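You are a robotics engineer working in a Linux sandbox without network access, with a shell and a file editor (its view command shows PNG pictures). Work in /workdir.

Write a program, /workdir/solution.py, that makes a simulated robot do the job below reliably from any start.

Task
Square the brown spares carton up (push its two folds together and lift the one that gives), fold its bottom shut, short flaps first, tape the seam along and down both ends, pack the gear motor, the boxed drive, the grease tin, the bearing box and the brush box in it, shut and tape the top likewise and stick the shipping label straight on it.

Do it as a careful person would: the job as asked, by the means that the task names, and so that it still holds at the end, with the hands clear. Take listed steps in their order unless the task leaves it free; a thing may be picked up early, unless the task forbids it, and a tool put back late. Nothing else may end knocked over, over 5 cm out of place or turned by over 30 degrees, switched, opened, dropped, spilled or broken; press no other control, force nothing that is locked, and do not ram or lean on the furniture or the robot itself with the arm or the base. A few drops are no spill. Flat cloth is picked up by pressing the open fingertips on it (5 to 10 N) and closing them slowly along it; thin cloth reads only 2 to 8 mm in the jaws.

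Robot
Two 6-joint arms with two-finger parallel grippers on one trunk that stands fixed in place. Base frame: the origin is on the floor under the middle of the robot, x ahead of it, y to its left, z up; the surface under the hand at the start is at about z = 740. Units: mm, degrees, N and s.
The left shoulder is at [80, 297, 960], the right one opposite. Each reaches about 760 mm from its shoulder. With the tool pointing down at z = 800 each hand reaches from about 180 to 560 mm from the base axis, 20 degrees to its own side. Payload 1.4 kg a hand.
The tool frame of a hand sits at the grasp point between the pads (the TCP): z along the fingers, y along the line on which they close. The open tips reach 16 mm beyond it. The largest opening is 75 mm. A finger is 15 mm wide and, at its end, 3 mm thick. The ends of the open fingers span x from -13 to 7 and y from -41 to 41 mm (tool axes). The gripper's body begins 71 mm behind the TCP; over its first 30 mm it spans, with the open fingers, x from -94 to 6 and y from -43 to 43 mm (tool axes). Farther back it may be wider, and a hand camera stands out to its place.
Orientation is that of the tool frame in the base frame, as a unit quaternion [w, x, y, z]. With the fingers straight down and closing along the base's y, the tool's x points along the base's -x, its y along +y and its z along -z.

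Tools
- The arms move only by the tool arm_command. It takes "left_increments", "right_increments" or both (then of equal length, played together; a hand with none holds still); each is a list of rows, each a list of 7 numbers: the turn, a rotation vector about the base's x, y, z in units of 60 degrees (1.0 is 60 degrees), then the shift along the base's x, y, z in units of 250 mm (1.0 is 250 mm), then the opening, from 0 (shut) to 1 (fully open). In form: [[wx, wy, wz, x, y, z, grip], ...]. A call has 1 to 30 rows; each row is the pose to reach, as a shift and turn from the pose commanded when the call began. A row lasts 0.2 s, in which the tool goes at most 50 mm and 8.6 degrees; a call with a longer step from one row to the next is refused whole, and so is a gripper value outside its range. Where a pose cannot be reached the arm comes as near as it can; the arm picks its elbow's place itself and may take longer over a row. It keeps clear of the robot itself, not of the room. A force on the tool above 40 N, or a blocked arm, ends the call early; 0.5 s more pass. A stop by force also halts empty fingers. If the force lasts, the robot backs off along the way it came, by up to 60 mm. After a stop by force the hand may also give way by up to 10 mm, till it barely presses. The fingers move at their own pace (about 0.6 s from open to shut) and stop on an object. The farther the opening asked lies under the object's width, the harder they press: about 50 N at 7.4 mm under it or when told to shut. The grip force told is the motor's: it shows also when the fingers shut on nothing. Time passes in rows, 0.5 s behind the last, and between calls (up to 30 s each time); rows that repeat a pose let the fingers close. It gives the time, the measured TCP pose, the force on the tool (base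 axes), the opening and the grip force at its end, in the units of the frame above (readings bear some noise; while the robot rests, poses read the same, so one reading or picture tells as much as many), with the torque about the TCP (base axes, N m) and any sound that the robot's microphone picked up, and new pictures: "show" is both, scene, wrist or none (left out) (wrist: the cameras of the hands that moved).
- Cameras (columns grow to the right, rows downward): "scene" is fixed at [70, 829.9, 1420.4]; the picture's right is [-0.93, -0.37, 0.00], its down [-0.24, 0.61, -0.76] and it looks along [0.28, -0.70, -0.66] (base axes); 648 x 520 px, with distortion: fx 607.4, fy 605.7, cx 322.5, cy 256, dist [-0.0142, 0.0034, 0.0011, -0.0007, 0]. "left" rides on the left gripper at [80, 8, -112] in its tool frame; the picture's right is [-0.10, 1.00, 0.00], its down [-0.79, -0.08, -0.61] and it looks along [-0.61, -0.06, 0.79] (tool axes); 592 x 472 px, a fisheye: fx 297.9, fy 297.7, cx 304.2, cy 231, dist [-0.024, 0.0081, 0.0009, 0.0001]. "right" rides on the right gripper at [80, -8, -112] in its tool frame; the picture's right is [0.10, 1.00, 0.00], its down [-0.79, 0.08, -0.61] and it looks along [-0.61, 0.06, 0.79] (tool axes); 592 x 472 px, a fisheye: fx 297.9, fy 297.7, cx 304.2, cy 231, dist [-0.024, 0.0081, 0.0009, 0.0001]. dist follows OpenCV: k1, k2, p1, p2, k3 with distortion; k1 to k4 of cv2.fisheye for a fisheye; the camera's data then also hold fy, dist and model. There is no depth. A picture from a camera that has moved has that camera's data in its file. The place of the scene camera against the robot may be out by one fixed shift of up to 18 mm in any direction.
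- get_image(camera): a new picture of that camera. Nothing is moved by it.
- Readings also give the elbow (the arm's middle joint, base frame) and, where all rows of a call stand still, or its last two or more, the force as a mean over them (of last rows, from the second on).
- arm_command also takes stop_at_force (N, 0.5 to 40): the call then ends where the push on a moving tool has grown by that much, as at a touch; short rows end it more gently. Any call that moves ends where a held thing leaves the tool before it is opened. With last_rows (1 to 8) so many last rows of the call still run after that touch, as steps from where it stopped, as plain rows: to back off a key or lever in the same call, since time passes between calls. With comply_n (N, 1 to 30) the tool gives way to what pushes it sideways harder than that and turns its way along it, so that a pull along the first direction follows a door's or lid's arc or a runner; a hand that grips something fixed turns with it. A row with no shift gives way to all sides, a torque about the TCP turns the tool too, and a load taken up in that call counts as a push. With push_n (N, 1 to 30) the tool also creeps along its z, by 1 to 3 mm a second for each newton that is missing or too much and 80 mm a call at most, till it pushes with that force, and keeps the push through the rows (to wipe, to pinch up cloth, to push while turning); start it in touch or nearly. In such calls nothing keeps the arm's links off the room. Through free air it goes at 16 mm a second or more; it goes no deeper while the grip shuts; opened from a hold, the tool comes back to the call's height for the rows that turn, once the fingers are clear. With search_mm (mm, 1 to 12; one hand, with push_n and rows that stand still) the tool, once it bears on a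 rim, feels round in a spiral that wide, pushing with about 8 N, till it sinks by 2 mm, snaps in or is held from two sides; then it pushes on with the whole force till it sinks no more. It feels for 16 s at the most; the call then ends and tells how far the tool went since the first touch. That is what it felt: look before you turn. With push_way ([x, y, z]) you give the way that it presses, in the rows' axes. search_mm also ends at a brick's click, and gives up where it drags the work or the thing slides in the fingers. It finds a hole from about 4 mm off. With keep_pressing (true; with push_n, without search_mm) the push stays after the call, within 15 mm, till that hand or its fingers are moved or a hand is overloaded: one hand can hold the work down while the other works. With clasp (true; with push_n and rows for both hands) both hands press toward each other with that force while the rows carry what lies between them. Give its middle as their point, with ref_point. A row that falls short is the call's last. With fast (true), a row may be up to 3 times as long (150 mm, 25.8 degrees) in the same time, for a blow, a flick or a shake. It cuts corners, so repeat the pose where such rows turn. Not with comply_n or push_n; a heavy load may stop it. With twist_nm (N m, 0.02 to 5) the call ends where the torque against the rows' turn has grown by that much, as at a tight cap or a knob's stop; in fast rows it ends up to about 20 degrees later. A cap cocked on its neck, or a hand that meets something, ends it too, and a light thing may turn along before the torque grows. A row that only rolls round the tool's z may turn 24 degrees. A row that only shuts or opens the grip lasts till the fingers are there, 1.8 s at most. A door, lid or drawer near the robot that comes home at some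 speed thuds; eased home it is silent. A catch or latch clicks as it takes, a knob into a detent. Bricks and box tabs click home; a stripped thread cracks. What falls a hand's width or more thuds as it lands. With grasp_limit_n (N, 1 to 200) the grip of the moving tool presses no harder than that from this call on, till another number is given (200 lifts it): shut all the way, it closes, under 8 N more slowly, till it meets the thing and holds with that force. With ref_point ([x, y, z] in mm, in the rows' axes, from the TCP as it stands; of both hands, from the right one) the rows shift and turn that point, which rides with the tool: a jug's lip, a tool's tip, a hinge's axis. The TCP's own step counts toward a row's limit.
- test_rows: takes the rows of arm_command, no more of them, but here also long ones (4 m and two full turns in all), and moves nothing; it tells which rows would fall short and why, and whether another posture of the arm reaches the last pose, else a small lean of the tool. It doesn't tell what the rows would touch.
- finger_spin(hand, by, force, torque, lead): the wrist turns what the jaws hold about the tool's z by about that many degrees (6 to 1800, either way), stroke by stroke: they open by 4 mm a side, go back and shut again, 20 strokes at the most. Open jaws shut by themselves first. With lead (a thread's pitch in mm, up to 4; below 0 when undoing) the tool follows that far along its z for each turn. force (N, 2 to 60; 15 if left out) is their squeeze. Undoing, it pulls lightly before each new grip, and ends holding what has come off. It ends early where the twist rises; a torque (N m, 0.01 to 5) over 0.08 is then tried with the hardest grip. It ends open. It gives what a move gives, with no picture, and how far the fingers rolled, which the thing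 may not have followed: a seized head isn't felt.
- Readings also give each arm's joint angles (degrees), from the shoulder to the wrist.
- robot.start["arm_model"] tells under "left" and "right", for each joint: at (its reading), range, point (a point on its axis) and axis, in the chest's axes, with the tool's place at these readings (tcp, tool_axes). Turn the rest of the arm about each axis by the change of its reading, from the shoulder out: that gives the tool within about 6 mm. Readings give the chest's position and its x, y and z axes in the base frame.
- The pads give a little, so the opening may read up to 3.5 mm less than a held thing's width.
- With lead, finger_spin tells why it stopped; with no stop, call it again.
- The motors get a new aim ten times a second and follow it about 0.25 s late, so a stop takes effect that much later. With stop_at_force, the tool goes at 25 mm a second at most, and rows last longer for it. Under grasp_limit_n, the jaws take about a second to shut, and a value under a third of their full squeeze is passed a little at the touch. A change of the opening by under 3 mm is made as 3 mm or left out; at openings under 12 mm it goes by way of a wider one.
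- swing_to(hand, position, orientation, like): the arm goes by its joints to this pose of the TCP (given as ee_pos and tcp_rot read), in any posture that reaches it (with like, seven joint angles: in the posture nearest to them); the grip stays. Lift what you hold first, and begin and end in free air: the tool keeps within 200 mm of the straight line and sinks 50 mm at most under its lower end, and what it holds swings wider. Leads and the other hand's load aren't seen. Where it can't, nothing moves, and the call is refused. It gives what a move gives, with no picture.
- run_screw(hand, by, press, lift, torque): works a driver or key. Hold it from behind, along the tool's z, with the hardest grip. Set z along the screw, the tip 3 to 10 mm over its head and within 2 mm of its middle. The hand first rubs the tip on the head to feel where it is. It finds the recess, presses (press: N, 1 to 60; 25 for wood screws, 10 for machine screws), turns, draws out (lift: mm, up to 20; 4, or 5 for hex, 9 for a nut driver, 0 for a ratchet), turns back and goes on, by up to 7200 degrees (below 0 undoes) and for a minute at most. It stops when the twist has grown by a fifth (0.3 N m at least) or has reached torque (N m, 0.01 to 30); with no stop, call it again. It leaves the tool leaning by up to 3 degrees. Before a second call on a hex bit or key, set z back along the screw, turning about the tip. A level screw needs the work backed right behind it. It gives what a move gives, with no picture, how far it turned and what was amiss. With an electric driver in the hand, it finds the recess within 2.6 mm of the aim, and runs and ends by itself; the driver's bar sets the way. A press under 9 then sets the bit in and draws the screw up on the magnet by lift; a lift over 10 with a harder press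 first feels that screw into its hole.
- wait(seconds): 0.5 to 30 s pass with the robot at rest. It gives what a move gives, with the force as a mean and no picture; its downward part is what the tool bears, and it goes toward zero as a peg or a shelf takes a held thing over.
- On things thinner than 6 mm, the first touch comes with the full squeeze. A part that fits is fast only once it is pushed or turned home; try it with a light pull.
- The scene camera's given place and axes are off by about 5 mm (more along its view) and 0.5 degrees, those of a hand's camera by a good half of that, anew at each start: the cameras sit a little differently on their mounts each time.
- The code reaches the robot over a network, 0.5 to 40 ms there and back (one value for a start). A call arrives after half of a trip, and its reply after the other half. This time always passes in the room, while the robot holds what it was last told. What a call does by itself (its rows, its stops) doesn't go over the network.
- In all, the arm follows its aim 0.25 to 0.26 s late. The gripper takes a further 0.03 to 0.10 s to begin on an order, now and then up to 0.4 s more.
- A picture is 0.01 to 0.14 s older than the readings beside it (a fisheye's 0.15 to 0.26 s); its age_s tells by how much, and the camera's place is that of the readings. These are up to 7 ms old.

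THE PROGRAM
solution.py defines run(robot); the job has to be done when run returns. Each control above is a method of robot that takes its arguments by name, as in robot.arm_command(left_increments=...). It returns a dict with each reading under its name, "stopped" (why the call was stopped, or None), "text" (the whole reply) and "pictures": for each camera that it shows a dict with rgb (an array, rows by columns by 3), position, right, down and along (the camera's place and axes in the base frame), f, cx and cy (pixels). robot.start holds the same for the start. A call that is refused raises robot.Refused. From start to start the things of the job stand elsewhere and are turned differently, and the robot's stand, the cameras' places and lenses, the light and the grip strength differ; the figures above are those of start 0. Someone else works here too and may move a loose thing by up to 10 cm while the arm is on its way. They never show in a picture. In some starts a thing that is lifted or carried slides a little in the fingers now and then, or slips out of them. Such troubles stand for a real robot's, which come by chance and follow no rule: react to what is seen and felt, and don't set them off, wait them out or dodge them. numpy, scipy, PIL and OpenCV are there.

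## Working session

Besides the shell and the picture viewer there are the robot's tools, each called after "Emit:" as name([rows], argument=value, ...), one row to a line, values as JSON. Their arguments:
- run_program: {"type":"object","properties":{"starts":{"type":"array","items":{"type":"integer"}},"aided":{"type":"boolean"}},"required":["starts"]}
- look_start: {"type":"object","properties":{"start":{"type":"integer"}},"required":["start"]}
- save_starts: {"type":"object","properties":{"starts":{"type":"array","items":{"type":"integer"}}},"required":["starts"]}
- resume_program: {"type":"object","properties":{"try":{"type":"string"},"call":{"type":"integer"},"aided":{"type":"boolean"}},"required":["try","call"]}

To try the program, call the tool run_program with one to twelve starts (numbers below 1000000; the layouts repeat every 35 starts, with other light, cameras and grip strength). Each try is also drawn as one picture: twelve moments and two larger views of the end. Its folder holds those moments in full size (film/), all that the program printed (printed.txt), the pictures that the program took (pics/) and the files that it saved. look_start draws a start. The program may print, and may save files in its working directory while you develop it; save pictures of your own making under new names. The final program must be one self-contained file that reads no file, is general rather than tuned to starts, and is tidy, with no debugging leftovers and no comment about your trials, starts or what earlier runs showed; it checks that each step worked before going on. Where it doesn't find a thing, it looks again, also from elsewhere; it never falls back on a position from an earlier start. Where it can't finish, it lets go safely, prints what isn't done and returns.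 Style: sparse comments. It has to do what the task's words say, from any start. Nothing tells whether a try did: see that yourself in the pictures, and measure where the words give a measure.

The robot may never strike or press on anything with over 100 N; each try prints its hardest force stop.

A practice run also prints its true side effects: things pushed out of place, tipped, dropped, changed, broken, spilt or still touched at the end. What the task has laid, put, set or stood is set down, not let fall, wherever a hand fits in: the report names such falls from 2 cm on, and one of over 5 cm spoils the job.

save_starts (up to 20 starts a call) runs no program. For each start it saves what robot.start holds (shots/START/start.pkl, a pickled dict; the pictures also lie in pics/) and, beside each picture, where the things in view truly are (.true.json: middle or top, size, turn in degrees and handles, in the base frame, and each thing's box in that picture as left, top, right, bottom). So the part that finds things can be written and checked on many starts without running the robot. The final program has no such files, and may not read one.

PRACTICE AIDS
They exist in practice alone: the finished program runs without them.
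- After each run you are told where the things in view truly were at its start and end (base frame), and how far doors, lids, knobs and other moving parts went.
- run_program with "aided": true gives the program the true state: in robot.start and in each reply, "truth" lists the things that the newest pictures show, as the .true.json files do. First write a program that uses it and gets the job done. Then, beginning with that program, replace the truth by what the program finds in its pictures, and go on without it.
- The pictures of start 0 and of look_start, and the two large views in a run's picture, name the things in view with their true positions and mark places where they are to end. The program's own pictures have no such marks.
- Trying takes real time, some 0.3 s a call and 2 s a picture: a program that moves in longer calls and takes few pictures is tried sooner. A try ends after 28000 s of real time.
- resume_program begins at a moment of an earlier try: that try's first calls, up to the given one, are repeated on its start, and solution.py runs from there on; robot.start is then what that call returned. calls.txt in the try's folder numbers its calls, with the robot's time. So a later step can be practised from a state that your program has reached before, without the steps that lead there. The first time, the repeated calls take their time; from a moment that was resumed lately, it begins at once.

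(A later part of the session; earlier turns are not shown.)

```bash
cd /workdir; ls; ls dev src; cat src/core.py
```

```text
__pycache__
dev
pics
runs
shots
solution.py
src
start0
dev:
L.py
camerr.py
cart.py
dry.py
e1.py
e10.py
e11.py
e12.py
e13.py
e14.py
e15.py
e16.py
e17.py
e18.py
e19.py
e2.py
e20.py
e21.py
e22.py
e23.py
e24.py
e3.py
e4.py
e5.py
e6.py
e7.py
e8.py
e9.py
flip.py
fold.py
geo.py
gunlib.py
kin.py
lay.py
lib0.py
mk.sh
mont.py
opt.py
optl.py
plan.py
pr.sh
resume.py
rs.py
s1.py
s10.py
s2.py
s3.py
s4.py
s5.py
s6.py
s7.py
s8.py
s9.py
shape.py
sil.py
sq.py
t1.py
top.py
trk.py

src:
core.py
"""Set up the brown spares carton, tape its bottom, pack it, tape its top and label it."""
import cv2
import numpy as np
from scipy.optimize import least_squares
from scipy.spatial.transform import Rotation

X, Y, Z = EYE = np.eye(3)
HANDS = ('left', 'right')
SIDE = {'left': 1, 'right': -1}
OTHER = {'left': 'right', 'right': 'left'}
TABLE = 740.0
TIP = 16.0
LIMITS = np.array([[-148, 173], [-88, 118], [2, 175], [-88, 88], [2, 178], [-118, 118]], float)
STIFFNESS = np.array([80, 80, 80, 10, 10, 10.0])  # N m per radian


class Failed(Exception):
    """A step did not work."""


# Geometry. Most of these functions take whole batches.

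def vec(*a):
    return np.stack(np.broadcast_arrays(*a), -1).astype(float)


def dot(a, b):
    return (a * b).sum(-1)


def norm(a):
    return np.sqrt(dot(a, a))


def unit(a):
    return a / np.maximum(norm(a), 1e-9)[..., None]


def sin(deg):
    return np.sin(np.radians(deg))


def cos(deg):
    return np.cos(np.radians(deg))


def heading(deg):
    return vec(cos(deg), sin(deg), 0)


def azimuth(a):
    return np.degrees(np.arctan2(a[..., 1], a[..., 0]))


def wrap(deg, period=360):
    return (deg + period / 2) % period - period / 2


def rot(axis, deg):
    w = unit(axis) * np.radians(deg)[..., None]
    return Rotation.from_rotvec(w.reshape(-1, 3)).as_matrix().reshape(*w.shape, 3)


def turn_between(A, B):
    """The rotation vector, in degrees, that takes A to B."""
    return Rotation.from_matrix(B @ A.T).as_rotvec(degrees=True)


def apply(R, a):
    return dot(R, np.asarray(a)[..., None, :])


def frame(z, x):
    """Tool axes with the fingers along z and the camera's side toward x."""
    z = unit(z)
    x = unit(x - dot(x, z)[..., None] * z)
    x, z = np.broadcast_arrays(x, z)
    return np.stack([x, np.cross(z, x), z], -1)


def aimed(az, tilt, roll=0):
    """Fingers leaning from straight down toward az; with no roll the camera is underneath."""
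    return rot(Z, az) @ rot(-Y, tilt) @ frame(-Z, -X) @ rot(Z, roll)


def search(score, lo, hi, size=240, rounds=7, first=None):
    """Maximises a batched score within bounds."""
    rng = np.random.default_rng(1)
    lo, hi = np.asarray(lo, float), np.asarray(hi, float)
    x = rng.uniform(lo, hi, (3 * size, len(lo)))
    if first is not None:
        x = np.vstack([first, x])
    s = score(x)
    for k in range(rounds):
        best = np.argsort(-s)[:size // 12]
        step = (hi - lo) * .1 * .62 ** k
        new = np.clip(x[rng.choice(best, size)] + step * rng.normal(size=(size, len(lo))), lo, hi)
        x, s = np.vstack([x[best], new]), np.concatenate([s[best], score(new)])
    return x[np.argmax(s)], s.max()


# The arms' kinematics and shape.

def joints_for(hand, p, R):
    """Joint angles for a tool pose, and the degrees left to the nearest stop (below 0: out of reach)."""
    s, x, z = SIDE[hand], R[..., 0], R[..., 2]
    w = p - 166.3 * z - 44 * x - vec(60, 300 * s, 960)
    az = azimuth(w)
    e = heading(az)
    pitch = wrap(np.degrees(np.arctan2(dot(z, e), z[..., 2])) - 135) + 135
    r, h = dot(w, e) - 20 - 74 * sin(pitch), w[..., 2] - 74 * cos(pitch)
    c = (r * r + h * h - 264 ** 2 - 252.25 ** 2) / (2 * 264 * 252.25)
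    bend = np.degrees(np.arccos(np.clip(c, -1, 1)))
    q2 = np.degrees(np.arctan2(r, h) - np.arctan2(252.25 * sin(bend), 264 + 252.25 * cos(bend)))
    out = np.degrees(np.arcsin(np.clip(dot(z, heading(az + 90)), -1, 1)))
    x0 = cos(pitch)[..., None] * e - sin(pitch)[..., None] * Z
    roll = np.degrees(np.arctan2(dot(x, np.cross(z, x0)), dot(x, x0)))
    q = vec(-s * az, q2, bend + 13.76, pitch - q2 - bend - 13.76, 90 + s * out, -s * roll)
    room = np.minimum(q - LIMITS[:, 0], LIMITS[:, 1] - q).min(-1)
    return q, np.minimum(room, (bend - 10) / 2) - 100 * np.maximum(c - 1, 0)


def chain(hand, q):
    """Tool pose, and the six joints' points and axes, at the joint angles q."""
    s = SIDE[hand]
    q1, q2, q3, q4, q5, q6 = np.moveaxis(q, -1, 0)[..., None]
    e, n = heading(-s * q1[..., 0]), heading(90 - s * q1[..., 0])

    def way(t):
        return sin(t) * e + cos(t) * Z

    pitch = q2 + q3 + q4
    base = vec(60, 300 * s, 960) + 0 * e
    shoulder = base + 20 * e
    elbow = shoulder + 264 * way(q2)
    wrist = elbow + 252.25 * way(q2 + q3 - 13.76)
    w, x0 = wrist + 74 * way(pitch), way(pitch + 90)
    z = sin(q5) * way(pitch) - s * cos(q5) * n
    R = frame(z, cos(q6) * x0 - s * sin(q6) * np.cross(z, x0))
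    points = np.stack([base, shoulder, elbow, wrist, w, w], -2)
    return w + 44 * R[..., 0] + 166.3 * z, R, points, np.stack([-s * Z + 0 * e, n, n, n, -s * x0, -s * z], -2)


def pressing(hand, p, R, *loads):
    """The pose to command so that the soft arm rests at (p, R) while it exerts the loads (force, point)."""
    q, room = joints_for(hand, p, R)
    if room < -5:
        return p, R
    points, axes = chain(hand, q)[2:]
    torque = sum(dot(axes, np.cross(at - points, force)) for force, at in loads) / 1000
    return chain(hand, q + np.degrees(torque / STIFFNESS))[:2]


PALM = np.array([(x, y, -77, 12) for x in (-84, -57, -30, -3) for y in (-33, -11, 11, 33)]
                + [(-44, 0, z, 31) for z in (-110, -140, -170)] + [(-80, 0, -96, 15), (91, -8, -124, 22), (91, 8, -124, 22)]
                + [(x, 0, -122, 12) for x in (0, 22, 44, 66)], float)
FINGER = np.array([(x, r, z, r) for z, r, xs in ((14, 2, (-6, 5)), (2, 3.5, (-17, -7, 4)), (-12, 6, (-28, -14, 1)),
                                                 (-28, 8, (-42, -22, -1)), (-48, 11, (-80, -55, -30, -4))) for x in xs], float)


def hand_balls(opening, fingers=True):
    """The gripper as balls (x, y, z, radius) in the tool's axes."""
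    one = FINGER + (0, opening / 2, 0, 0)
    return np.vstack([one, one * (1, -1, 1, 1), PALM]) if fingers else PALM


def arm_balls(hand, q, balls):
    """Centres and radii of the given balls, which ride on the tool, and of those of the arm."""
    p, R, at, axes = chain(hand, q)
    up = -SIDE[hand] * axes[..., 4, :]
    shoulder, elbow, wrist, w = (at[..., k, :] for k in (1, 2, 3, 4))
    links = [(w + t * up, 31) for t in (15, -15, -45, -70)] + [(wrist + t * axes[..., 3, :], 33) for t in (-15, 15)]
    links += [(wrist + t * (elbow - wrist), 37) for t in np.linspace(.15, 1, 6)]
    links += [(elbow + t * (shoulder - elbow), 42) for t in (.2, .4, .6)]
    centres = np.concatenate([p[..., None, :] + balls[:, :3] @ np.swapaxes(R, -1, -2), np.stack([c for c, _ in links], -2)], -2)
    return centres, np.concatenate([balls[:, 3], [r for _, r in links]])


def block(centre, az, size):
    """An upright box on the table, as middle, axes and half sizes."""
    return vec(centre[0], centre[1], TABLE + size[2] / 2), rot(Z, az), np.array(size) / 2


def gaps(centres, radii, boxes):
    """The distance from each ball to the nearest box."""
    flat = centres.reshape(-1, 3).astype(np.float32)
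    least = np.full(len(flat), 999, np.float32)
    for middle, axes, half in boxes:
        d = np.abs(np.float32(axes.T) @ flat.T - np.float32(middle @ axes)[:, None]) - np.float32(half)[:, None]
        least = np.minimum(least, np.sqrt((np.maximum(d, 0) ** 2).sum(0)) + np.minimum(d.max(0), 0))
    return least.reshape(centres.shape[:-1]) - radii


def link_box(a, b, r):
    return (a + b) / 2, frame(b - a, X if abs(unit(b - a)[0]) < .9 else Y), vec(r, r, norm(b - a) / 2 + r / 2)


def arm_boxes(hand, p, R, opening):
    at, axes = chain(hand, joints_for(hand, p, R)[0])[2:]
    up = -SIDE[hand] * axes[4]
    parts = (((-10, 0, -6), (17, opening / 2 + 10, 22)), ((-44, 0, -56), (51, max(43, opening / 2 + 25), 30)),
             ((-44, 0, -140), (30, 30, 56)), ((46, 0, -124), (62, 24, 18)))
    return [(p + R @ vec(*c), R, vec(*half)) for c, half in parts] + [
        link_box(at[4] + 15 * up, at[4] - 74 * up, 34), link_box(at[2], at[3], 36), link_box(at[1], at[2], 40)]


TOP = (vec(400, 0, TABLE - 200), EYE, vec(1500, 1500, 200))
TRUNK = [(vec(60, 300 * s, 850), EYE, vec(50, 50, 115)) for s in (1, -1)] + [(vec(-60, 0, 1100), EYE, vec(60, 50, 400))]


def ease(hand, p, R, balls, boxes):
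    """How well poses can be taken: the least of the joints' room in degrees and the clearance in millimetres."""
    q, room = joints_for(hand, p, R)
    return np.minimum(room, gaps(*arm_balls(hand, q, balls), boxes).min(-1)) if boxes else room
```

```bash
cd /workdir/dev; cat mk.sh lib0.py sq.py e6.py cart.py trk.py
```

```text
#!/bin/bash
cd /workdir/dev; cat kin.py shape.py lib0.py plan.py "$@" > ../solution.py; python3 -m py_compile ../solution.py; cat kin.py shape.py lib0.py plan.py sq.py cart.py > L.py

import pickle, time, json
import cv2

HANDS = ('left', 'right')


class Bot:
    def __init__(self, robot):
        self.r = robot
        self.last = robot.start
        self.cmd = {h: self.pose(h) for h in HANDS}
        self.grip = {h: min(1.0, self.last[h + '_opening'] / 75) for h in HANDS}
        self.st = dict(robot.start)
        self.n = 0
        self.log = []
        self.cmds = []
        for h, (p, q, g) in globals().get('RESUME', {}).items():
            self.cmd[h], self.grip[h] = (vec(*p), Rot.from_rotvec(q).as_matrix()), g

    def pose(self, h):
        d = getattr(self, 'st', self.last)
        q = d[h + '_tcp_rot']
        return np.array(d[h + '_ee_pos'], float), Rot.from_quat([*q[1:], q[0]]).as_matrix()

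    def force(self, h):
        return np.array(self.st[h + '_contact_force'])

    def take(self, rep):
        self.last = rep
        self.st.update(rep)
        self.n += 1
        for ln in rep.get('text', '').split('\n'):
            if (ln.split(':')[0] not in rep or ' hand ' in ln.split(':')[0] or 'sound' in ln) and 'joints allow' not in ln and ln.strip() and ln != 'taken':
                print('   >>', self.n, ln[:40], ln[40:][-90:])
        return rep

    def move(self, left=None, right=None, speed=150, turn=35, show='none', hold=0, **kw):
        """left/right: lists of (p, R, grip), equally long."""
        paths = {h: w for h, w in (('left', left), ('right', right)) if w}
        cur = {h: (*self.cmd[h], self.grip[h]) for h in paths}
        rows = {h: [] for h in paths}
        for i in range(max(len(w) for w in paths.values())):
            nxt = {}
            for h, w in paths.items():
                t = w[min(i, len(w) - 1)]
                nxt[h] = tuple(c if v is None else v for c, v in zip(cur[h], tuple(t) + (None,) * (3 - len(t))))
            n = max(max(np.linalg.norm(nxt[h][0] - cur[h][0]) / (speed * .2), np.degrees(np.linalg.norm(rotvec(nxt[h][1] @ cur[h][1].T))) / (turn * .2)) for h in paths)
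            n = max(1, int(np.ceil(n - 1e-6)))
            for h in paths:
                w = rotvec(nxt[h][1] @ cur[h][1].T)
                for k in range(1, n + 1):
                    f = k / n
                    rows[h].append((cur[h][0] + f * (nxt[h][0] - cur[h][0]), Rot.from_rotvec(f * w).as_matrix() @ cur[h][1], nxt[h][2]))
            cur = nxt
        for h in rows:
            rows[h] += [rows[h][-1]] * hold
        N = len(next(iter(rows.values())))
        for h in rows:
            m = [margin(h, p, R) for p, R, g in rows[h]]
            if min(m) < 1:
                k = int(np.argmin(m))
                print('!! REACH', h, k, N, np.round(rows[h][k][0]), joints_for(h, *rows[h][k][:2]))
        i = 0
        while i < N:
            j = min(N, i + (24 if N - i > 24 else 30))
            args = {}
            for h in rows:
                p0, R0 = self.cmd[h]
                args[h + '_increments'] = [[*(rotvec(R @ R0.T) / np.radians(60)), *((p - p0) / 250), float(g)] for p, R, g in rows[h][i:j]]
                args[h + '_increments'] = [[float(v) for v in r] for r in args[h + '_increments']]
            if j == N and show != 'none':
                args['show'] = show
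            rep = self.take(self.r.arm_command(**args, **kw))
            for h in rows:
                self.cmd[h] = rows[h][j - 1][:2]
                self.grip[h] = rows[h][j - 1][2]
            short = [h for h in rows if any(k.startswith(h + ' hand out of reach') for k in rep)]
            if rep['stopped'] or short:
                print('STOPPED', rep['stopped'], short)
                for h in (rows if rep['stopped'] else short):
                    self.cmd[h] = self.pose(h)
            self.cmds.append((self.st['time_s'], {h: (self.cmd[h][0].tolist(), rotvec(self.cmd[h][1]).tolist(), self.grip[h]) for h in HANDS}))
            if rep['stopped'] or short:
                rep['stopped'] = rep['stopped'] or 'short'
                return rep
            i = j
        return rep

    def tell(self, tag='', hands=HANDS):
        for h in hands:
            p, R = self.pose(h)
            print('[%d] %s t=%.1f %s p=%s dp=%s dr=%s F=%s T=%s open=%.1f ff=%.0f q=%s' % (self.n, tag, self.st['time_s'], h[0], np.round(p, 1), np.round(p - self.cmd[h][0], 1),
                  np.round(np.degrees(rotvec(R @ self.cmd[h][1].T)), 1), self.force(h), self.st[h + '_ft_torque'], self.st[h + '_opening'], self.st[h + '_finger_force'],
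                  [round(v) for k, v in enumerate(self.st[h + '_joint angles']) if k != 2]))

    def snap(self, cam, tag=''):
        rep = self.take(self.r.get_image(camera=cam))
        self.log.append((self.n, tag, cam, dict(self.st)))
        return rep['pictures'][cam]

    def truth(self):
        t = self.st.get('truth')
        if isinstance(t, dict):
            t = t.get('things', t)
        return {x['name'].replace('brown spares ', ''): x for x in t}

    def save(self):
        pickle.dump([(n, t, c, {k: v for k, v in s.items() if k != 'pictures'}) for n, t, c, s in self.log], open('log.pkl', 'wb')); pickle.dump(self.cmds, open('cmds.pkl', 'wb'))


def down(az, tilt=0):
    """Fingers down, leaning so that the tips point tilt degrees toward azimuth az; camera on the far side from az."""
    e = vec(np.cos(np.radians(az)), np.sin(np.radians(az)), 0)
    t = np.radians(tilt)
    return frame(np.sin(t) * e - np.cos(t) * Z, -np.cos(t) * e - np.sin(t) * Z)


def cam_at(hand, c, target, up):
    """Tool pose which puts the hand camera at c, looking at target."""
    s = SIDE[hand]
    A = np.array([[-0.10 * s, 1, 0], [-0.79, -0.08 * s, -0.61], [-0.61, -0.06 * s, 0.79]]).T
    A = Rot.from_matrix(A).as_matrix()
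    z = unit(np.asarray(target, float) - c)
    d = unit(np.asarray(up, float) - np.dot(up, z) * z)
    R = np.column_stack([np.cross(d, z), d, z]) @ A.T
    return c - R @ vec(80, 8 * s, -112), R


def look(b, hand, c, target, up, g=1):
    p, R = cam_at(hand, np.asarray(c, float), target, up)
    print('look', hand, np.round(p), joints_for(hand, p, R) if joints_for(hand, p, R) is None else np.round(joints_for(hand, p, R)))
    return (p, R, g)


def carton(b, tag='', cam='scene'):
    if cam:
        b.snap(cam, tag)
    t = b.truth()
    c = t.get('carton')
    s = '' if c is None else 'c=%s yaw=%s tilt=%s' % (c['centre'], c['yaw'], c['tilt'])
    print('   CARTON', tag, s, ' '.join('%s=%d' % (''.join(w[0] for w in k.split()[1:]), v['now']) for k, v in sorted(t.items()) if 'now' in v))
    return t


def tip(p, R, g=0):
    return (np.asarray(p, float) - 16 * R[:, 2], R, g)

def tipnow(b, h):
    p, R = b.pose(h)
    return p + 16 * R[:, 2]


def touch(b, h, R, xy, z0, z1, f=4, g=0):
    b.move(**{h: [tip(vec(*xy, z0), R, g)]}, speed=60)
    b.move(**{h: [tip(vec(*xy, z1), R, g)]}, speed=10, stop_at_force=f)
    b.tell('touch', [h])
    return tipnow(b, h)[2]



def ptip(h, p, R, f, g=0):
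    P, Q = pressing(h, np.asarray(p, float) - 16 * R[:, 2], R, (np.asarray(f, float), np.asarray(p, float)))
    return (P, Q, g)


def true_boxes(things):
    out = {}
    for t in things:
        if 'size' in t and len(t['size']) == 3 and 'carton' not in t['name']:
            out[t['name']] = (vec(*t['centre']), rot(Z, t['yaw']), np.maximum(vec(*t['size']) / 2, 1))
    return out


def gaps(hand, p, R, g, boxes):
    P = arm_points(hand, p, R, 75 * g)
    o = {k: round(float(box_gap(P, *v).min())) for k, v in boxes.items()}
    o['table'] = round(float(arm_points(hand, p, R, 75 * g, False)[:, 2].min() - 740))
    return {k: v for k, v in o.items() if v < 40}


def side(az, tilt, roll):
    R = down(az, tilt)
    return rot(R[:, 2], roll) @ R


ROLLER = vec(141, -50, 0)
def gunR(lead, lam):
    t = np.radians(lam)
    x = -np.cos(t) * Z - np.sin(t) * lead; y = np.sin(t) * Z - np.cos(t) * lead
    return np.column_stack([x, y, np.cross(x, y)])
def hdir(a):
    return vec(np.cos(np.radians(a)), np.sin(np.radians(a)), 0)
def slerp(A, B, f):
    return Rot.from_rotvec(f * rotvec(B @ A.T)).as_matrix() @ A
def both(b, w, **kw):
    return b.move(left=[a for a, _ in w], right=[a for _, a in w], **kw)
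def open_up(b, off=-22):
    RL = side(-50, 30, -90); RR = rot(X, 14) @ down(0, 20)
    b.move(left=[tip(vec(350,215,870), RL)], right=[tip(vec(350,-212,870), RR)])
    c = b.truth()['carton']
    for hR in (6, 4, 2):
        c = b.truth().get('carton', c)
        ey, ex = -hdir(c['yaw']), hdir(c['yaw'] + 90)
        A = vec(*c['centre']) + 115*ey + off*ex; C = A - 390*ey; A[2] = C[2] = 740
        b.move(left=[tip(A + 7*ey + 12*Z, RL)], right=[tip(C - 12*ey + 12*Z, RR)])
        b.move(left=[ptip('left', A + 7*ey - 2*Z, RL, (0,0,-6))], right=[ptip('right', C - 12*ey + Z, RR, (0,0,-3))], speed=30)
        A, zr = tipnow(b,'left'), tipnow(b,'right')[2]
        C[2] = zr + hR
        b.move(right=[ptip('right', C - 10*ey, RR, (0,0,0)), ptip('right', C, RR, (0,0,0)), ptip('right', C + 3*ey, RR, 4*ey)], speed=40)
        C = tipnow(b,'right')
        def at(th, f, dl=7, sh=0, dn=0, R=RR, A=A, C=C, ey=ey):
            t, t0 = np.radians([th, 2])
            c = C + 160 * (ey * (np.cos(t0) - np.cos(t)) + Z * (np.sin(t) - np.sin(t0)))
            u = unit(A - c)
            return ptip('left', A - sh*ey + (10*Z if dl == 0 else 0), RL, -f*u*[1,1,0] - dl*Z), ptip('right', c - sh*ey, R, f*u - dn*Z)
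        both(b, [at(*s) for s in [(2,4),(3,8),(4.5,12),(4.5,17),(4.5,23),(9,22),(14,20),(22,14),(35,8)]], speed=50)
        d = np.linalg.norm(tipnow(b,'left') - tipnow(b,'right')) - np.linalg.norm(A - C)
        print('h', C[2] - zr, 'd', d)
        if d < -12:
            return at, RL, RR, A
        both(b, [at(14, 8), at(2, 4), at(2, 0, 3), (tip(A + 12*Z + 5*ey, RL), tip(C - 8*ey + 5*Z, RR))], speed=60)
        b.snap('scene')
def run(robot):
    b = Bot(robot)
    at, RL, RR, A = open_up(b)
    R2 = rot(X, -22) @ down(0, 25)
    both(b, [at(*s) for s in [(45,5),(60,4),(75,3),(90,3)]], speed=60); carton(b, '90')
    both(b, [at(th,0) for th in (75,60,45,30,20)], speed=60); carton(b, 'rel')
    both(b, [at(th,4) for th in (30,45,60,75,90)], speed=60); carton(b, '90')
    b.take(robot.wait(seconds=25))
    both(b, [at(th,0) for th in (75,60,45,30,20)], speed=60); carton(b, 'rel after 25 s')
    both(b, [at(*s) for s in [(30,4),(45,4),(60,4),(75,3),(90,3),(90,3,0),(90,3,0,100,0,slerp(RR,R2,.8)),(100,2,0,100,3,R2)]], speed=60); carton(b)
    b.move(left=[tip(A + vec(-20,-50,50), RL), tip(vec(320,300,900), RL)]); carton(b)
    for th in range(110, 171, 20):
        b.move(right=[at(th, 1, 0, 100, 3, R2)[1]], speed=50, hold=1); carton(b)
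    b.move(right=[at(th, 0, 0, 100, 0, R2)[1] for th in range(170, 80, -10)], speed=60); carton(b)
    p, R = b.cmd['right']
    b.move(right=[(p + vec(0,-80,40), R)]); carton(b)
    b.take(robot.wait(seconds=5)); carton(b)
    b.save()
PARTS = {'left wall': ((-116.7,0,0), None), 'right wall': ((116.7,0,0), None), 'back wall': ((0,0,81.7), None), 'carton': ((0,0,-81.7), None)}
for e, s in (('bottom', -1), ('top', 1)):
    PARTS.update({'left %s flap' % e: ((-116.7,46.7*s,0), (0,0,-s)), 'right %s flap' % e: ((116.7,46.7*s,0), (0,0,s)),
                  'front %s flap' % e: ((0,50.5*s,-81.7), (s,0,0)), 'back %s flap' % e: ((0,50.5*s,81.7), (-s,0,0))})
def cpose(t):
    """True centre and axes (left to right, bottom to top, front to back) of the squared carton."""
    M, W = [], []
    for k, v in t.items():
        k = k.replace('carton ', '')
        if k in PARTS:
            p, a = PARTS[k]
            if a is None:
                M.append(p); W.append(v['centre'])
            else:
                for s in (-50, 50):
                    M.append(vec(*p) + s * vec(*a)); W.append(vec(*v['pivot']) + s * vec(*v['axis']))
    M, W = np.array(M, float), np.array(W, float)
    R = Rot.align_vectors(W - W.mean(0), M - M.mean(0))[0].as_matrix()
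    return W.mean(0) - R @ M.mean(0), R
def claspR(h, e1, d, a=35, roll=-55):
    s = SIDE[h]; z = np.sin(np.radians(a))*d + np.cos(np.radians(a))*e1*s
    return rot(z, roll*s) @ frame(z, np.cross(d, e1))
def roll_over(b, c, e1, h0, h1, dest, e2=None, F=7, g=0):
    """c: the middle; e1: level axis toward the right; h0, h1: height of the middle before and after"""
    e2 = e1 if e2 is None else e2
    def at(f, z, push, out=0, back=0):
        e = unit(e1 + (e2 - e1) * f); d = rot(-e, 30 + 90*f) @ np.cross(Z, e)
        m = c + (dest - c) * f; m[2] = z
        return tuple(ptip(h, m - SIDE[h]*(118.5 + out)*e, claspR(h, e, d), SIDE[h]*push*e, g) for h in HANDS)
    z0 = c[2]
    both(b, [at(0, z0 + 90, 0, 40), at(0, z0, 0, 20)])
    both(b, [at(0, z0, 0, 3), at(0, z0, F)], speed=40, hold=1); b.tell('clasp'); carton(b)
    both(b, [at(0, z0 + 20, F), at(.3, 895, F), at(.6, 905, F), at(1, 740 + h1 + 20, F)], speed=80, turn=25); carton(b)
    print(np.round(cpose(b.truth())[1], 2))
    both(b, [at(1, 740 + h1 - 1, F)], speed=40); b.tell('down')
    both(b, [at(1, 740 + h1 - 1, 0, 3), at(1, 740 + h1, 0, 50)], speed=60); carton(b)
    return cpose(b.truth())
def state(b, tag=''):
    b.snap('scene', tag); t = b.truth(); c, A = cpose(t); w = [v['now'] for k, v in t.items() if k.endswith('t wall')][:1]
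    L, R = tipnow(b,'left'), tipnow(b,'right')
    fl = ' '.join('%s=%d' % (''.join(w[0] for w in k.split()[1:3]), v['now']) for k, v in sorted(t.items()) if 'flap' in k and abs(v['now']) > 1)
    if tag: print(tag, w, fl, 'c', np.round(c), 'e1', np.round(A[:,0],2), 'e2', np.round(A[:,1],2), 'L', np.round((L-c)@A), 'R', np.round((R-c)@A), np.round(b.force('left')), np.round(b.force('right')))
    return c, A
def tipped(pivot, yaw, phi, lift=0):
    """Middle and axes of the tube tipped by phi about its far edge."""
    e1 = hdir(yaw); A = rot(-e1, phi) @ np.column_stack([e1, np.cross(Z, e1), Z])
    return pivot + lift*Z - A @ vec(0, 131, -83.5), A
def flap_pinch(c, A, skew, roll, bend=0, depth=18, off=0):
    z = A @ rot(-X, bend) @ vec(-np.sin(np.radians(skew)), np.cos(np.radians(skew)), 0)
    y = A @ rot(-X, bend) @ Z * roll
    return c + A @ vec(off, -131, 81.7) + depth * (A @ rot(-X, bend) @ Y), np.column_stack([np.cross(y, z), y, z])
def stand_up(b, c, A, dest, yaw1, W=1.5):
    yaw0 = np.degrees(np.arctan2(A[1,0], A[0,0]))
    p0 = c + 131*hdir(yaw0 + 90); p1 = dest - 83.5*hdir(yaw1 + 90); p0[2] = p1[2] = 740
    def at(phi, f, lift, bend, g, depth=18, dz=0):
        p, R = flap_pinch(*tipped(p0 + (p1-p0)*f, yaw0 + (yaw1-yaw0)*f, phi, lift), 30, -1, bend, depth)
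        return p + dz*Z, R, g
    p, R, _ = at(0, 0, 0, 32, 1)
    b.move(right=[(p - 50*R[:,2] + 60*Z, R, .8), (p - 50*R[:,2], R, .8)]); b.move(right=[(p, R, .8)], speed=60); state(b, 'fork')
    b.move(right=[at(0,0,0,32,.5), at(15,0,0,17,.35), at(31,0,0,0,.2)], speed=80); state(b, '31')
    b.move(right=[at(31,0,0,0,0)], hold=3); state(b, 'pinch'); print(b.st['right_opening'])
    b.move(right=[at(31,0,25,0,0), at(50,.5,25,0,0)], speed=80); state(b, '50')
    b.move(right=[at(70,1,25,0,0)], speed=80); state(b, '70')
    b.move(right=[at(70,1,0,0,0), at(80,1,0,0,0), at(90,1,0,0,0)], speed=50); state(b, '90')
    b.move(right=[at(90,1,0,0,.5)], hold=2); p, R = b.cmd['right']
    b.move(right=[(p - 50*R[:,2], R)]); return state(b, 'free')
def flap_axes(c, u, H, name):
    """Hinge middle, inward direction and half length of an upper flap: 'u+', 'u-' are short, 'v+', 'v-' long."""
    v = np.cross(Z, u); s = 1 if name[1] == '+' else -1
    if name[0] == 'u':
        return vec(c[0], c[1], H - 3.8) + s*116.7*u, -s*u, 78
    return vec(c[0], c[1], H) + s*81.7*v, -s*v, 113
def on_flap(c, u, H, name, ang, d, along=0, off=2):
    p, n, _ = flap_axes(c, u, H, name); a = np.radians(ang)
    t = np.sin(a)*n + np.cos(a)*Z; out = -np.cos(a)*n + np.sin(a)*Z
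    return p + d*t + off*out + along*(np.cross(Z, u) if name[0] == 'u' else u), out
def panels(c, u, H, ang):
    out = []
    for k in ('u+', 'u-', 'v+', 'v-'):
        p, n, L = flap_axes(c, u, H, k); w = np.cross(Z, n)
        out.append(((p + vec(p[0], p[1], 740))/2, np.column_stack([n, w, Z]), vec(1.8, L + 4, (p[2] - 740)/2)))
        m, o = on_flap(c, u, H, k, ang.get(k, 0), 40, 0, 0)
        out.append((m, np.column_stack([o, w, np.cross(o, w)]), vec(1.8, L, 40)))
    return out
def settle(b, want, n=1, gain=.8, cap=15):
    """want: hand -> tip place. Shifts the commands by what is still missing."""
    for _ in range(n):
        w = {}
        for h, t in want.items():
            e = t - tipnow(b, h); e *= min(gain, cap / max(np.linalg.norm(e), 1e-6))
            w[h] = [(b.cmd[h][0] + e, b.cmd[h][1])]
        b.move(**w, speed=60)
def sag(b, h, cap=22):
    """Joint lag of the soft arm, limited to what a force of cap would cause."""
    q = joints_for(h, *b.pose(h)); d = joints_for(h, *b.cmd[h]) - q
    p, R, points, axes = chain(h, q)
    f = np.linalg.lstsq(np.cross(axes, p + 16*R[:,2] - points) / 1000 / STIFFNESS[:, None], np.radians(d), rcond=None)[0]
    return d * min(1, cap / max(np.linalg.norm(f), 1e-6)), f
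def biased(h, w, d):
    return (*chain(h, joints_for(h, *w[:2]) + d)[:2], *w[2:])
def track(b, h, ways, tol=6, speed=70, cap=22, say=False):
    for w in ways:
        for k in range(3):
            rep = b.move(**{h: [biased(h, w, sag(b, h, cap)[0])]}, speed=speed)
            e = tipnow(b, h) - w[0] - 16*w[1][:,2]
            if say: print('   trk', np.round(e), np.round(sag(b, h)[1]), np.round(b.force(h)))
            if rep['stopped']: return False
            if np.linalg.norm(e) < tol: break
    return True
```

```bash
cd /workdir/dev; cat gunlib.py e17.py e18.py e19.py e20.py e21.py flip.py e24.py
```

```text
GUN = np.vstack([block((-150,-30,-15),(-30,-4,15),25), block((-30,-45,-29),(80,62,29),25), block((80,-62,-29),(154,0,29),20)])
gp = vec(-55, -17, -9)
GR = {'R': down(0, 20)}
def gun(c, G, f=(0,0,0), w=3.8, g=0):
    p, R = c + G @ (gp - ROLLER), G @ GR['R']
    return (*pressing('right', p, R, (vec(*f), c), (w * Z, c + G @ (vec(20,-10,0) - ROLLER))), g)
def roller(b):
    p, R = b.pose('right'); G = R @ GR['R'].T
    return np.round(p - G @ (gp - ROLLER), 1)
G0 = rot(Z, 10); c0 = vec(409,-296,769) + G0 @ ROLLER
def takegun(b, c0, G0, boxes):
    p, R, _ = gun(c0, G0, w=0)
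    travel(b, 'right', p + 90*Z, R, .7, boxes); b.move(right=[(p, R, .7)], speed=80, hold=1)
    b.move(right=[(p, R, 0)], hold=4)
    b.move(right=[gun(c0 + 5*Z, G0), gun(c0 + 70*Z, G0)], speed=80)
def putgun(b, c, G):
    b.move(right=[gun(c + 70*Z, G), gun(c + 10*Z, G)], speed=100); b.move(right=[gun(c, G), gun(c, G, w=0)], speed=30)
    b.move(right=[gun(c, G, w=0, g=.7)], hold=2); b.move(right=[gun(c + 90*Z, G, w=0, g=.7)])
def tapes(b):
    for k, v in b.truth().items():
        if 'tape' in k: print('   ', k, {a: x for a, x in v.items() if a in ('centre', 'yaw', 'tilt') or 'gun' not in k})
def run(robot):
    b = Bot(robot); H = 921.5
    b.cmd['left'] = (b.pose('left')[0] - vec(23.5,-17.1,43.5), Rot.from_rotvec(np.radians([5.8,8.2,-1.3])).as_matrix() @ b.pose('left')[1])
    b.cmd['right'] = (b.pose('right')[0] - vec(36.6,5.5,50.4), Rot.from_rotvec(np.radians([-4.4,9.6,2.1])).as_matrix() @ b.pose('right')[1])
    def now(tag='now'):
        c, A = state(b, tag); return c, -unit(A[:,0]*[1,1,0])
    c, u = now(); v = np.cross(Z, u); S = {'u+':88,'u-':88}; az = np.degrees(np.arctan2(u[1], u[0]))
    R = side(70, 45, -45); at = lambda a, off=3, d=60: tip(on_flap(c, u, H, 'v-', a, d, 55, off)[0], R)
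    b.move(right=[tip(tipnow(b, 'right') - 15*v + 10*Z, R), at(20, 15), at(25)], speed=70)
    track(b, 'right', [at(a) for a in (35, 50, 65, 80, 90)]); c, u = now()
    RH = frame(np.sin(.5)*u - np.cos(.5)*Z, -u); T = vec(c[0], c[1], H + 2) - 80*u
    b.take(robot.wait(seconds=10))
    b.move(left=[tip(tipnow(b, 'left') + 20*Z, b.pose('left')[1]), tip(T + 75*Z + 60*v, b.pose('left')[1], 0)], right=[tip(tipnow(b, 'right') + 20*Z, R), tip(tipnow(b, 'right') + 70*Z - 40*v, R)], speed=80)
    travel(b, 'right', vec(330,-330,960), down(0,20), .8, panels(c,u,H,{**S,'v+':50,'v-':50})); c, u = now('free')
    T = vec(c[0], c[1], H + 2) - 80*u
    travel(b, 'left', *tip(T + 65*Z, RH, .9), panels(c,u,H,{**S,'v+':50,'v-':50})); b.tell()
    track(b, 'left', [tip(T + z*Z, RH, .9) for z in (40, 20, 0)], say=True); now()
    track(b, 'left', [tip(T, RH, .9)], tol=2, say=True); now('held'); b.tell()
    b.save()
def run(robot):
    b = Bot(robot); H = 925
    c, A = state(b); u = -unit(A[:,0]*[1,1,0]); v = np.cross(Z, u); c[2] = 0
    box = [(c + 830*Z, np.column_stack([u, v, Z]), vec(119, 84, 95))]
    takegun(b, c0, G0, box); G1 = rot(Z, -45); c1 = vec(285,-215,760) + G1 @ (ROLLER - gp)
    putgun(b, c1, G1); state(b, 'parked'); tapes(b)
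    GR['R'] = down(180, 0); takegun(b, c1, G1, box); state(b, 'taken'); tapes(b); print(roller(b), np.round(c1), b.st['right_opening'])
    load = (GUN - gp) @ GR['R']
    at = lambda s, z, lam, f=(0,0,0): gun(c + s*u + (H + z)*Z, gunR(-u, lam), f)
    travel(b, 'right', *at(100, 35, 22), box, load); b.move(right=[at(143, 15, 20), at(143, -20, 15)], speed=80)
    b.move(right=[at(143, -45, 11)], speed=80)
    def see(tag):
        state(b, tag); r = roller(b) - c; print('    roller', np.round([r @ u, r @ v, r[2] - H])); tapes(b)
    see('before')
    b.move(right=[at(131, -45, 11, -4*u)], speed=30, hold=4); see('wall')
    b.move(right=[at(131, 0, 14, -4*u)], speed=40); see('up')
    b.move(right=[at(127, 9, 15, -3*u - 3*Z), at(118, 12.5, 15, -6*Z), at(60, 12.5, 12, -6*Z)], speed=40); see('top')
    b.snap('left'); b.snap('right'); b.save()
def run(robot):
    b = Bot(robot); H = 925; GR['R'] = down(180, 0)
    c, A = state(b); u = -unit(A[:,0]*[1,1,0]); v = np.cross(Z, u); c[2] = 0
    at = lambda s, z, lam, f=(0,0,0): gun(c + s*u + (H + z)*Z, gunR(-u, lam), f)
    def see(tag):
        state(b, tag); r = roller(b) - c; print('    roller', np.round([r @ u, r @ v, r[2] - H])); tapes(b)
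    b.move(right=[at(131, 28, 18, -4*u)], speed=40); see('over')
    b.move(right=[at(105, 25, 18), at(100, 12.5, 18, -6*Z)], speed=40); see('on')
    b.move(right=[at(50, 12.5, 10, -6*Z)], speed=40); see('top')
    b.snap('left'); b.save()
def run(robot):
    b = Bot(robot); H = 925; GR['R'] = down(180, 0)
    c, A = state(b); u = -unit(A[:,0]*[1,1,0]); v = np.cross(Z, u); c[2] = 0
    at = lambda s, z, lam, f=(0,0,0): gun(c + s*u + (H + z)*Z, gunR(-u, lam), f)
    def see(tag):
        state(b, tag); r = roller(b) - c; print('    roller', np.round([r @ u, r @ v, r[2] - H])); tapes(b)
    b.move(right=[at(20, 12.5, 10, -6*Z)], speed=40); see('top')
    b.move(right=[at(20, 50, 0)], speed=40); see('lift'); b.tell()
    b.snap('left'); b.save()
def run(robot):
    b = Bot(robot); H = 925; GR['R'] = down(180, 0)
    c, A = state(b); u = -unit(A[:,0]*[1,1,0]); v = np.cross(Z, u); c[2] = 0
    at = lambda s, z, lam, f=(0,0,0): gun(c + s*u + (H + z)*Z, gunR(-u, lam), f)
    def see(tag):
        state(b, tag); r = roller(b) - c; print('    roller', np.round([r @ u, r @ v, r[2] - H])); tapes(b)
    T = tipnow(b, 'left'); R = b.pose('left')[1]; RS = side(-60, 45, 0)
    b.move(left=[tip(T + 15*Z, R, .9)], speed=40); see('off')
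    b.move(left=[tip(T + 30*Z + 150*v, R, 0), tip(c + 40*u + 150*v + (H + 40)*Z, RS, 0)], speed=120)
    b.move(right=[at(-40, 12.5, 35, -6*Z), at(-90, 12.5, 50, -6*Z)], speed=40); see('near')
    P = c + 20*u + 50*v + H*Z
    b.move(left=[tip(P + 20*Z, RS), tip(P, RS), ptip('left', P, RS, -13*Z)], speed=70); see('pinned')
    b.move(right=[at(-112, 15, 52, -4*Z), at(-130, 10, 52, -2*Z), at(-130, -5, 52, 2*u)], speed=30); see('corner')
    b.move(right=[at(-126, -20, 52, 4*u), at(-126, -48, 52, 4*u)], speed=30); see('down')
    for lam in (38, 28, 18):
        b.move(right=[at(-126, -48, lam, 4*u)], speed=30, turn=15); see('cut%d' % lam)
    b.move(right=[at(-165, -48, 30), at(-175, 0, 40)], speed=50); see('away')
    b.snap('left'); b.snap('right'); b.save()
def flip(b, c, u, F=9, watch=True):
    v = np.cross(Z, u); P0 = vec(c[0], c[1], 740) - 60*u
    Rs = {h: frame(np.sin(1.08)*(-SIDE[h]*v*np.cos(.26) + u*np.sin(.26)) - np.cos(1.08)*Z, -u) for h in HANDS}
    def at(s, z, f=F, dn=0, out=0):
        return tuple(ptip(h, P0 + s*u + z*Z + SIDE[h]*(83.5 + out)*v, Rs[h], -SIDE[h]*f*v - dn*Z) for h in HANDS)
    box = [(vec(c[0], c[1], 832), np.column_stack([u, v, Z]), vec(119, 84, 93))]
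    w = at(0, 125, 0, 0, 40)
    for h, t in zip(HANDS, w): travel(b, h, *t, box)
    both(b, [at(0, 107, 0, 0, 15), at(0, 107, 0, 0, 2)], speed=60); both(b, [at(0, 107, F)], speed=30, hold=1)
    def see(tag):
        if watch: state(b, tag)
    see('clasp')
    both(b, [at(0, 150, F, -.3), at(0, 190, F, -.3)], speed=50); see('lift')
    both(b, [at(30, 203, F, .5), at(60, 205, F, 1), at(100, 198, F, 1)], speed=50); see('dead')
    both(b, [at(130, 178, F, 1)], speed=50); see('lying')
    both(b, [at(120, 186, F, -.3), at(-40, 186, F, -.3)], speed=70); see('back')
    both(b, [at(-10, 187, F, 1), at(30, 192, F, 1.2), at(80, 180, F, 1.2)], speed=50); see('dead2')
    both(b, [at(110, 150, F, .5), at(120, 100, F, 0), at(120, 78, F, .5)], speed=50); see('down')
    both(b, [at(120, 78, 0, 0, 3), at(120, 85, 0, 0, 45)], speed=50)
    return state(b, 'free')
def run(robot):
    b = Bot(robot)
    c, A = state(b); u, v = X, Y; P0 = vec(c[0], c[1], 740) - 50*u
    R0 = {h: b.pose(h)[1] for h in HANDS}
    def at(s, z, th, f=8, dn=-.5, out=0, t=6):
        a = np.radians(t)
        return tuple(ptip(h, P0 + s*u + z*Z + SIDE[h]*(81 + out)*v, frame(np.cos(a)*-SIDE[h]*v - np.sin(a)*Z, rot(v, th + 40) @ X), -SIDE[h]*f*v - dn*Z) for h in HANDS)
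    both(b, [at(50, 140, 50, 7, 0, 0, 10), at(50, 140, 50, 0, 0, 25, 10), at(0, 120, 0, 0, 0, 25), at(0, 112, 0, 0, 0, 3)], speed=60)
    both(b, [at(0, 112, 0, 8, 0)], speed=30); state(b, 'clasp'); b.tell()
    both(b, [at(0, 150, 0)], speed=50); state(b, '150')
    both(b, [at(0, 215, 0)], speed=50); state(b, '215')
    for th in (50, 100, 150):
        both(b, [at(0, 215, th)], speed=50, turn=25); state(b, 'roll %d' % th)
    both(b, [at(40, 180, 150, dn=1), at(80, 140, 150, dn=1), at(90, 85, 145, dn=0)], speed=50); state(b, 'down'); b.tell()
    b.save()
```

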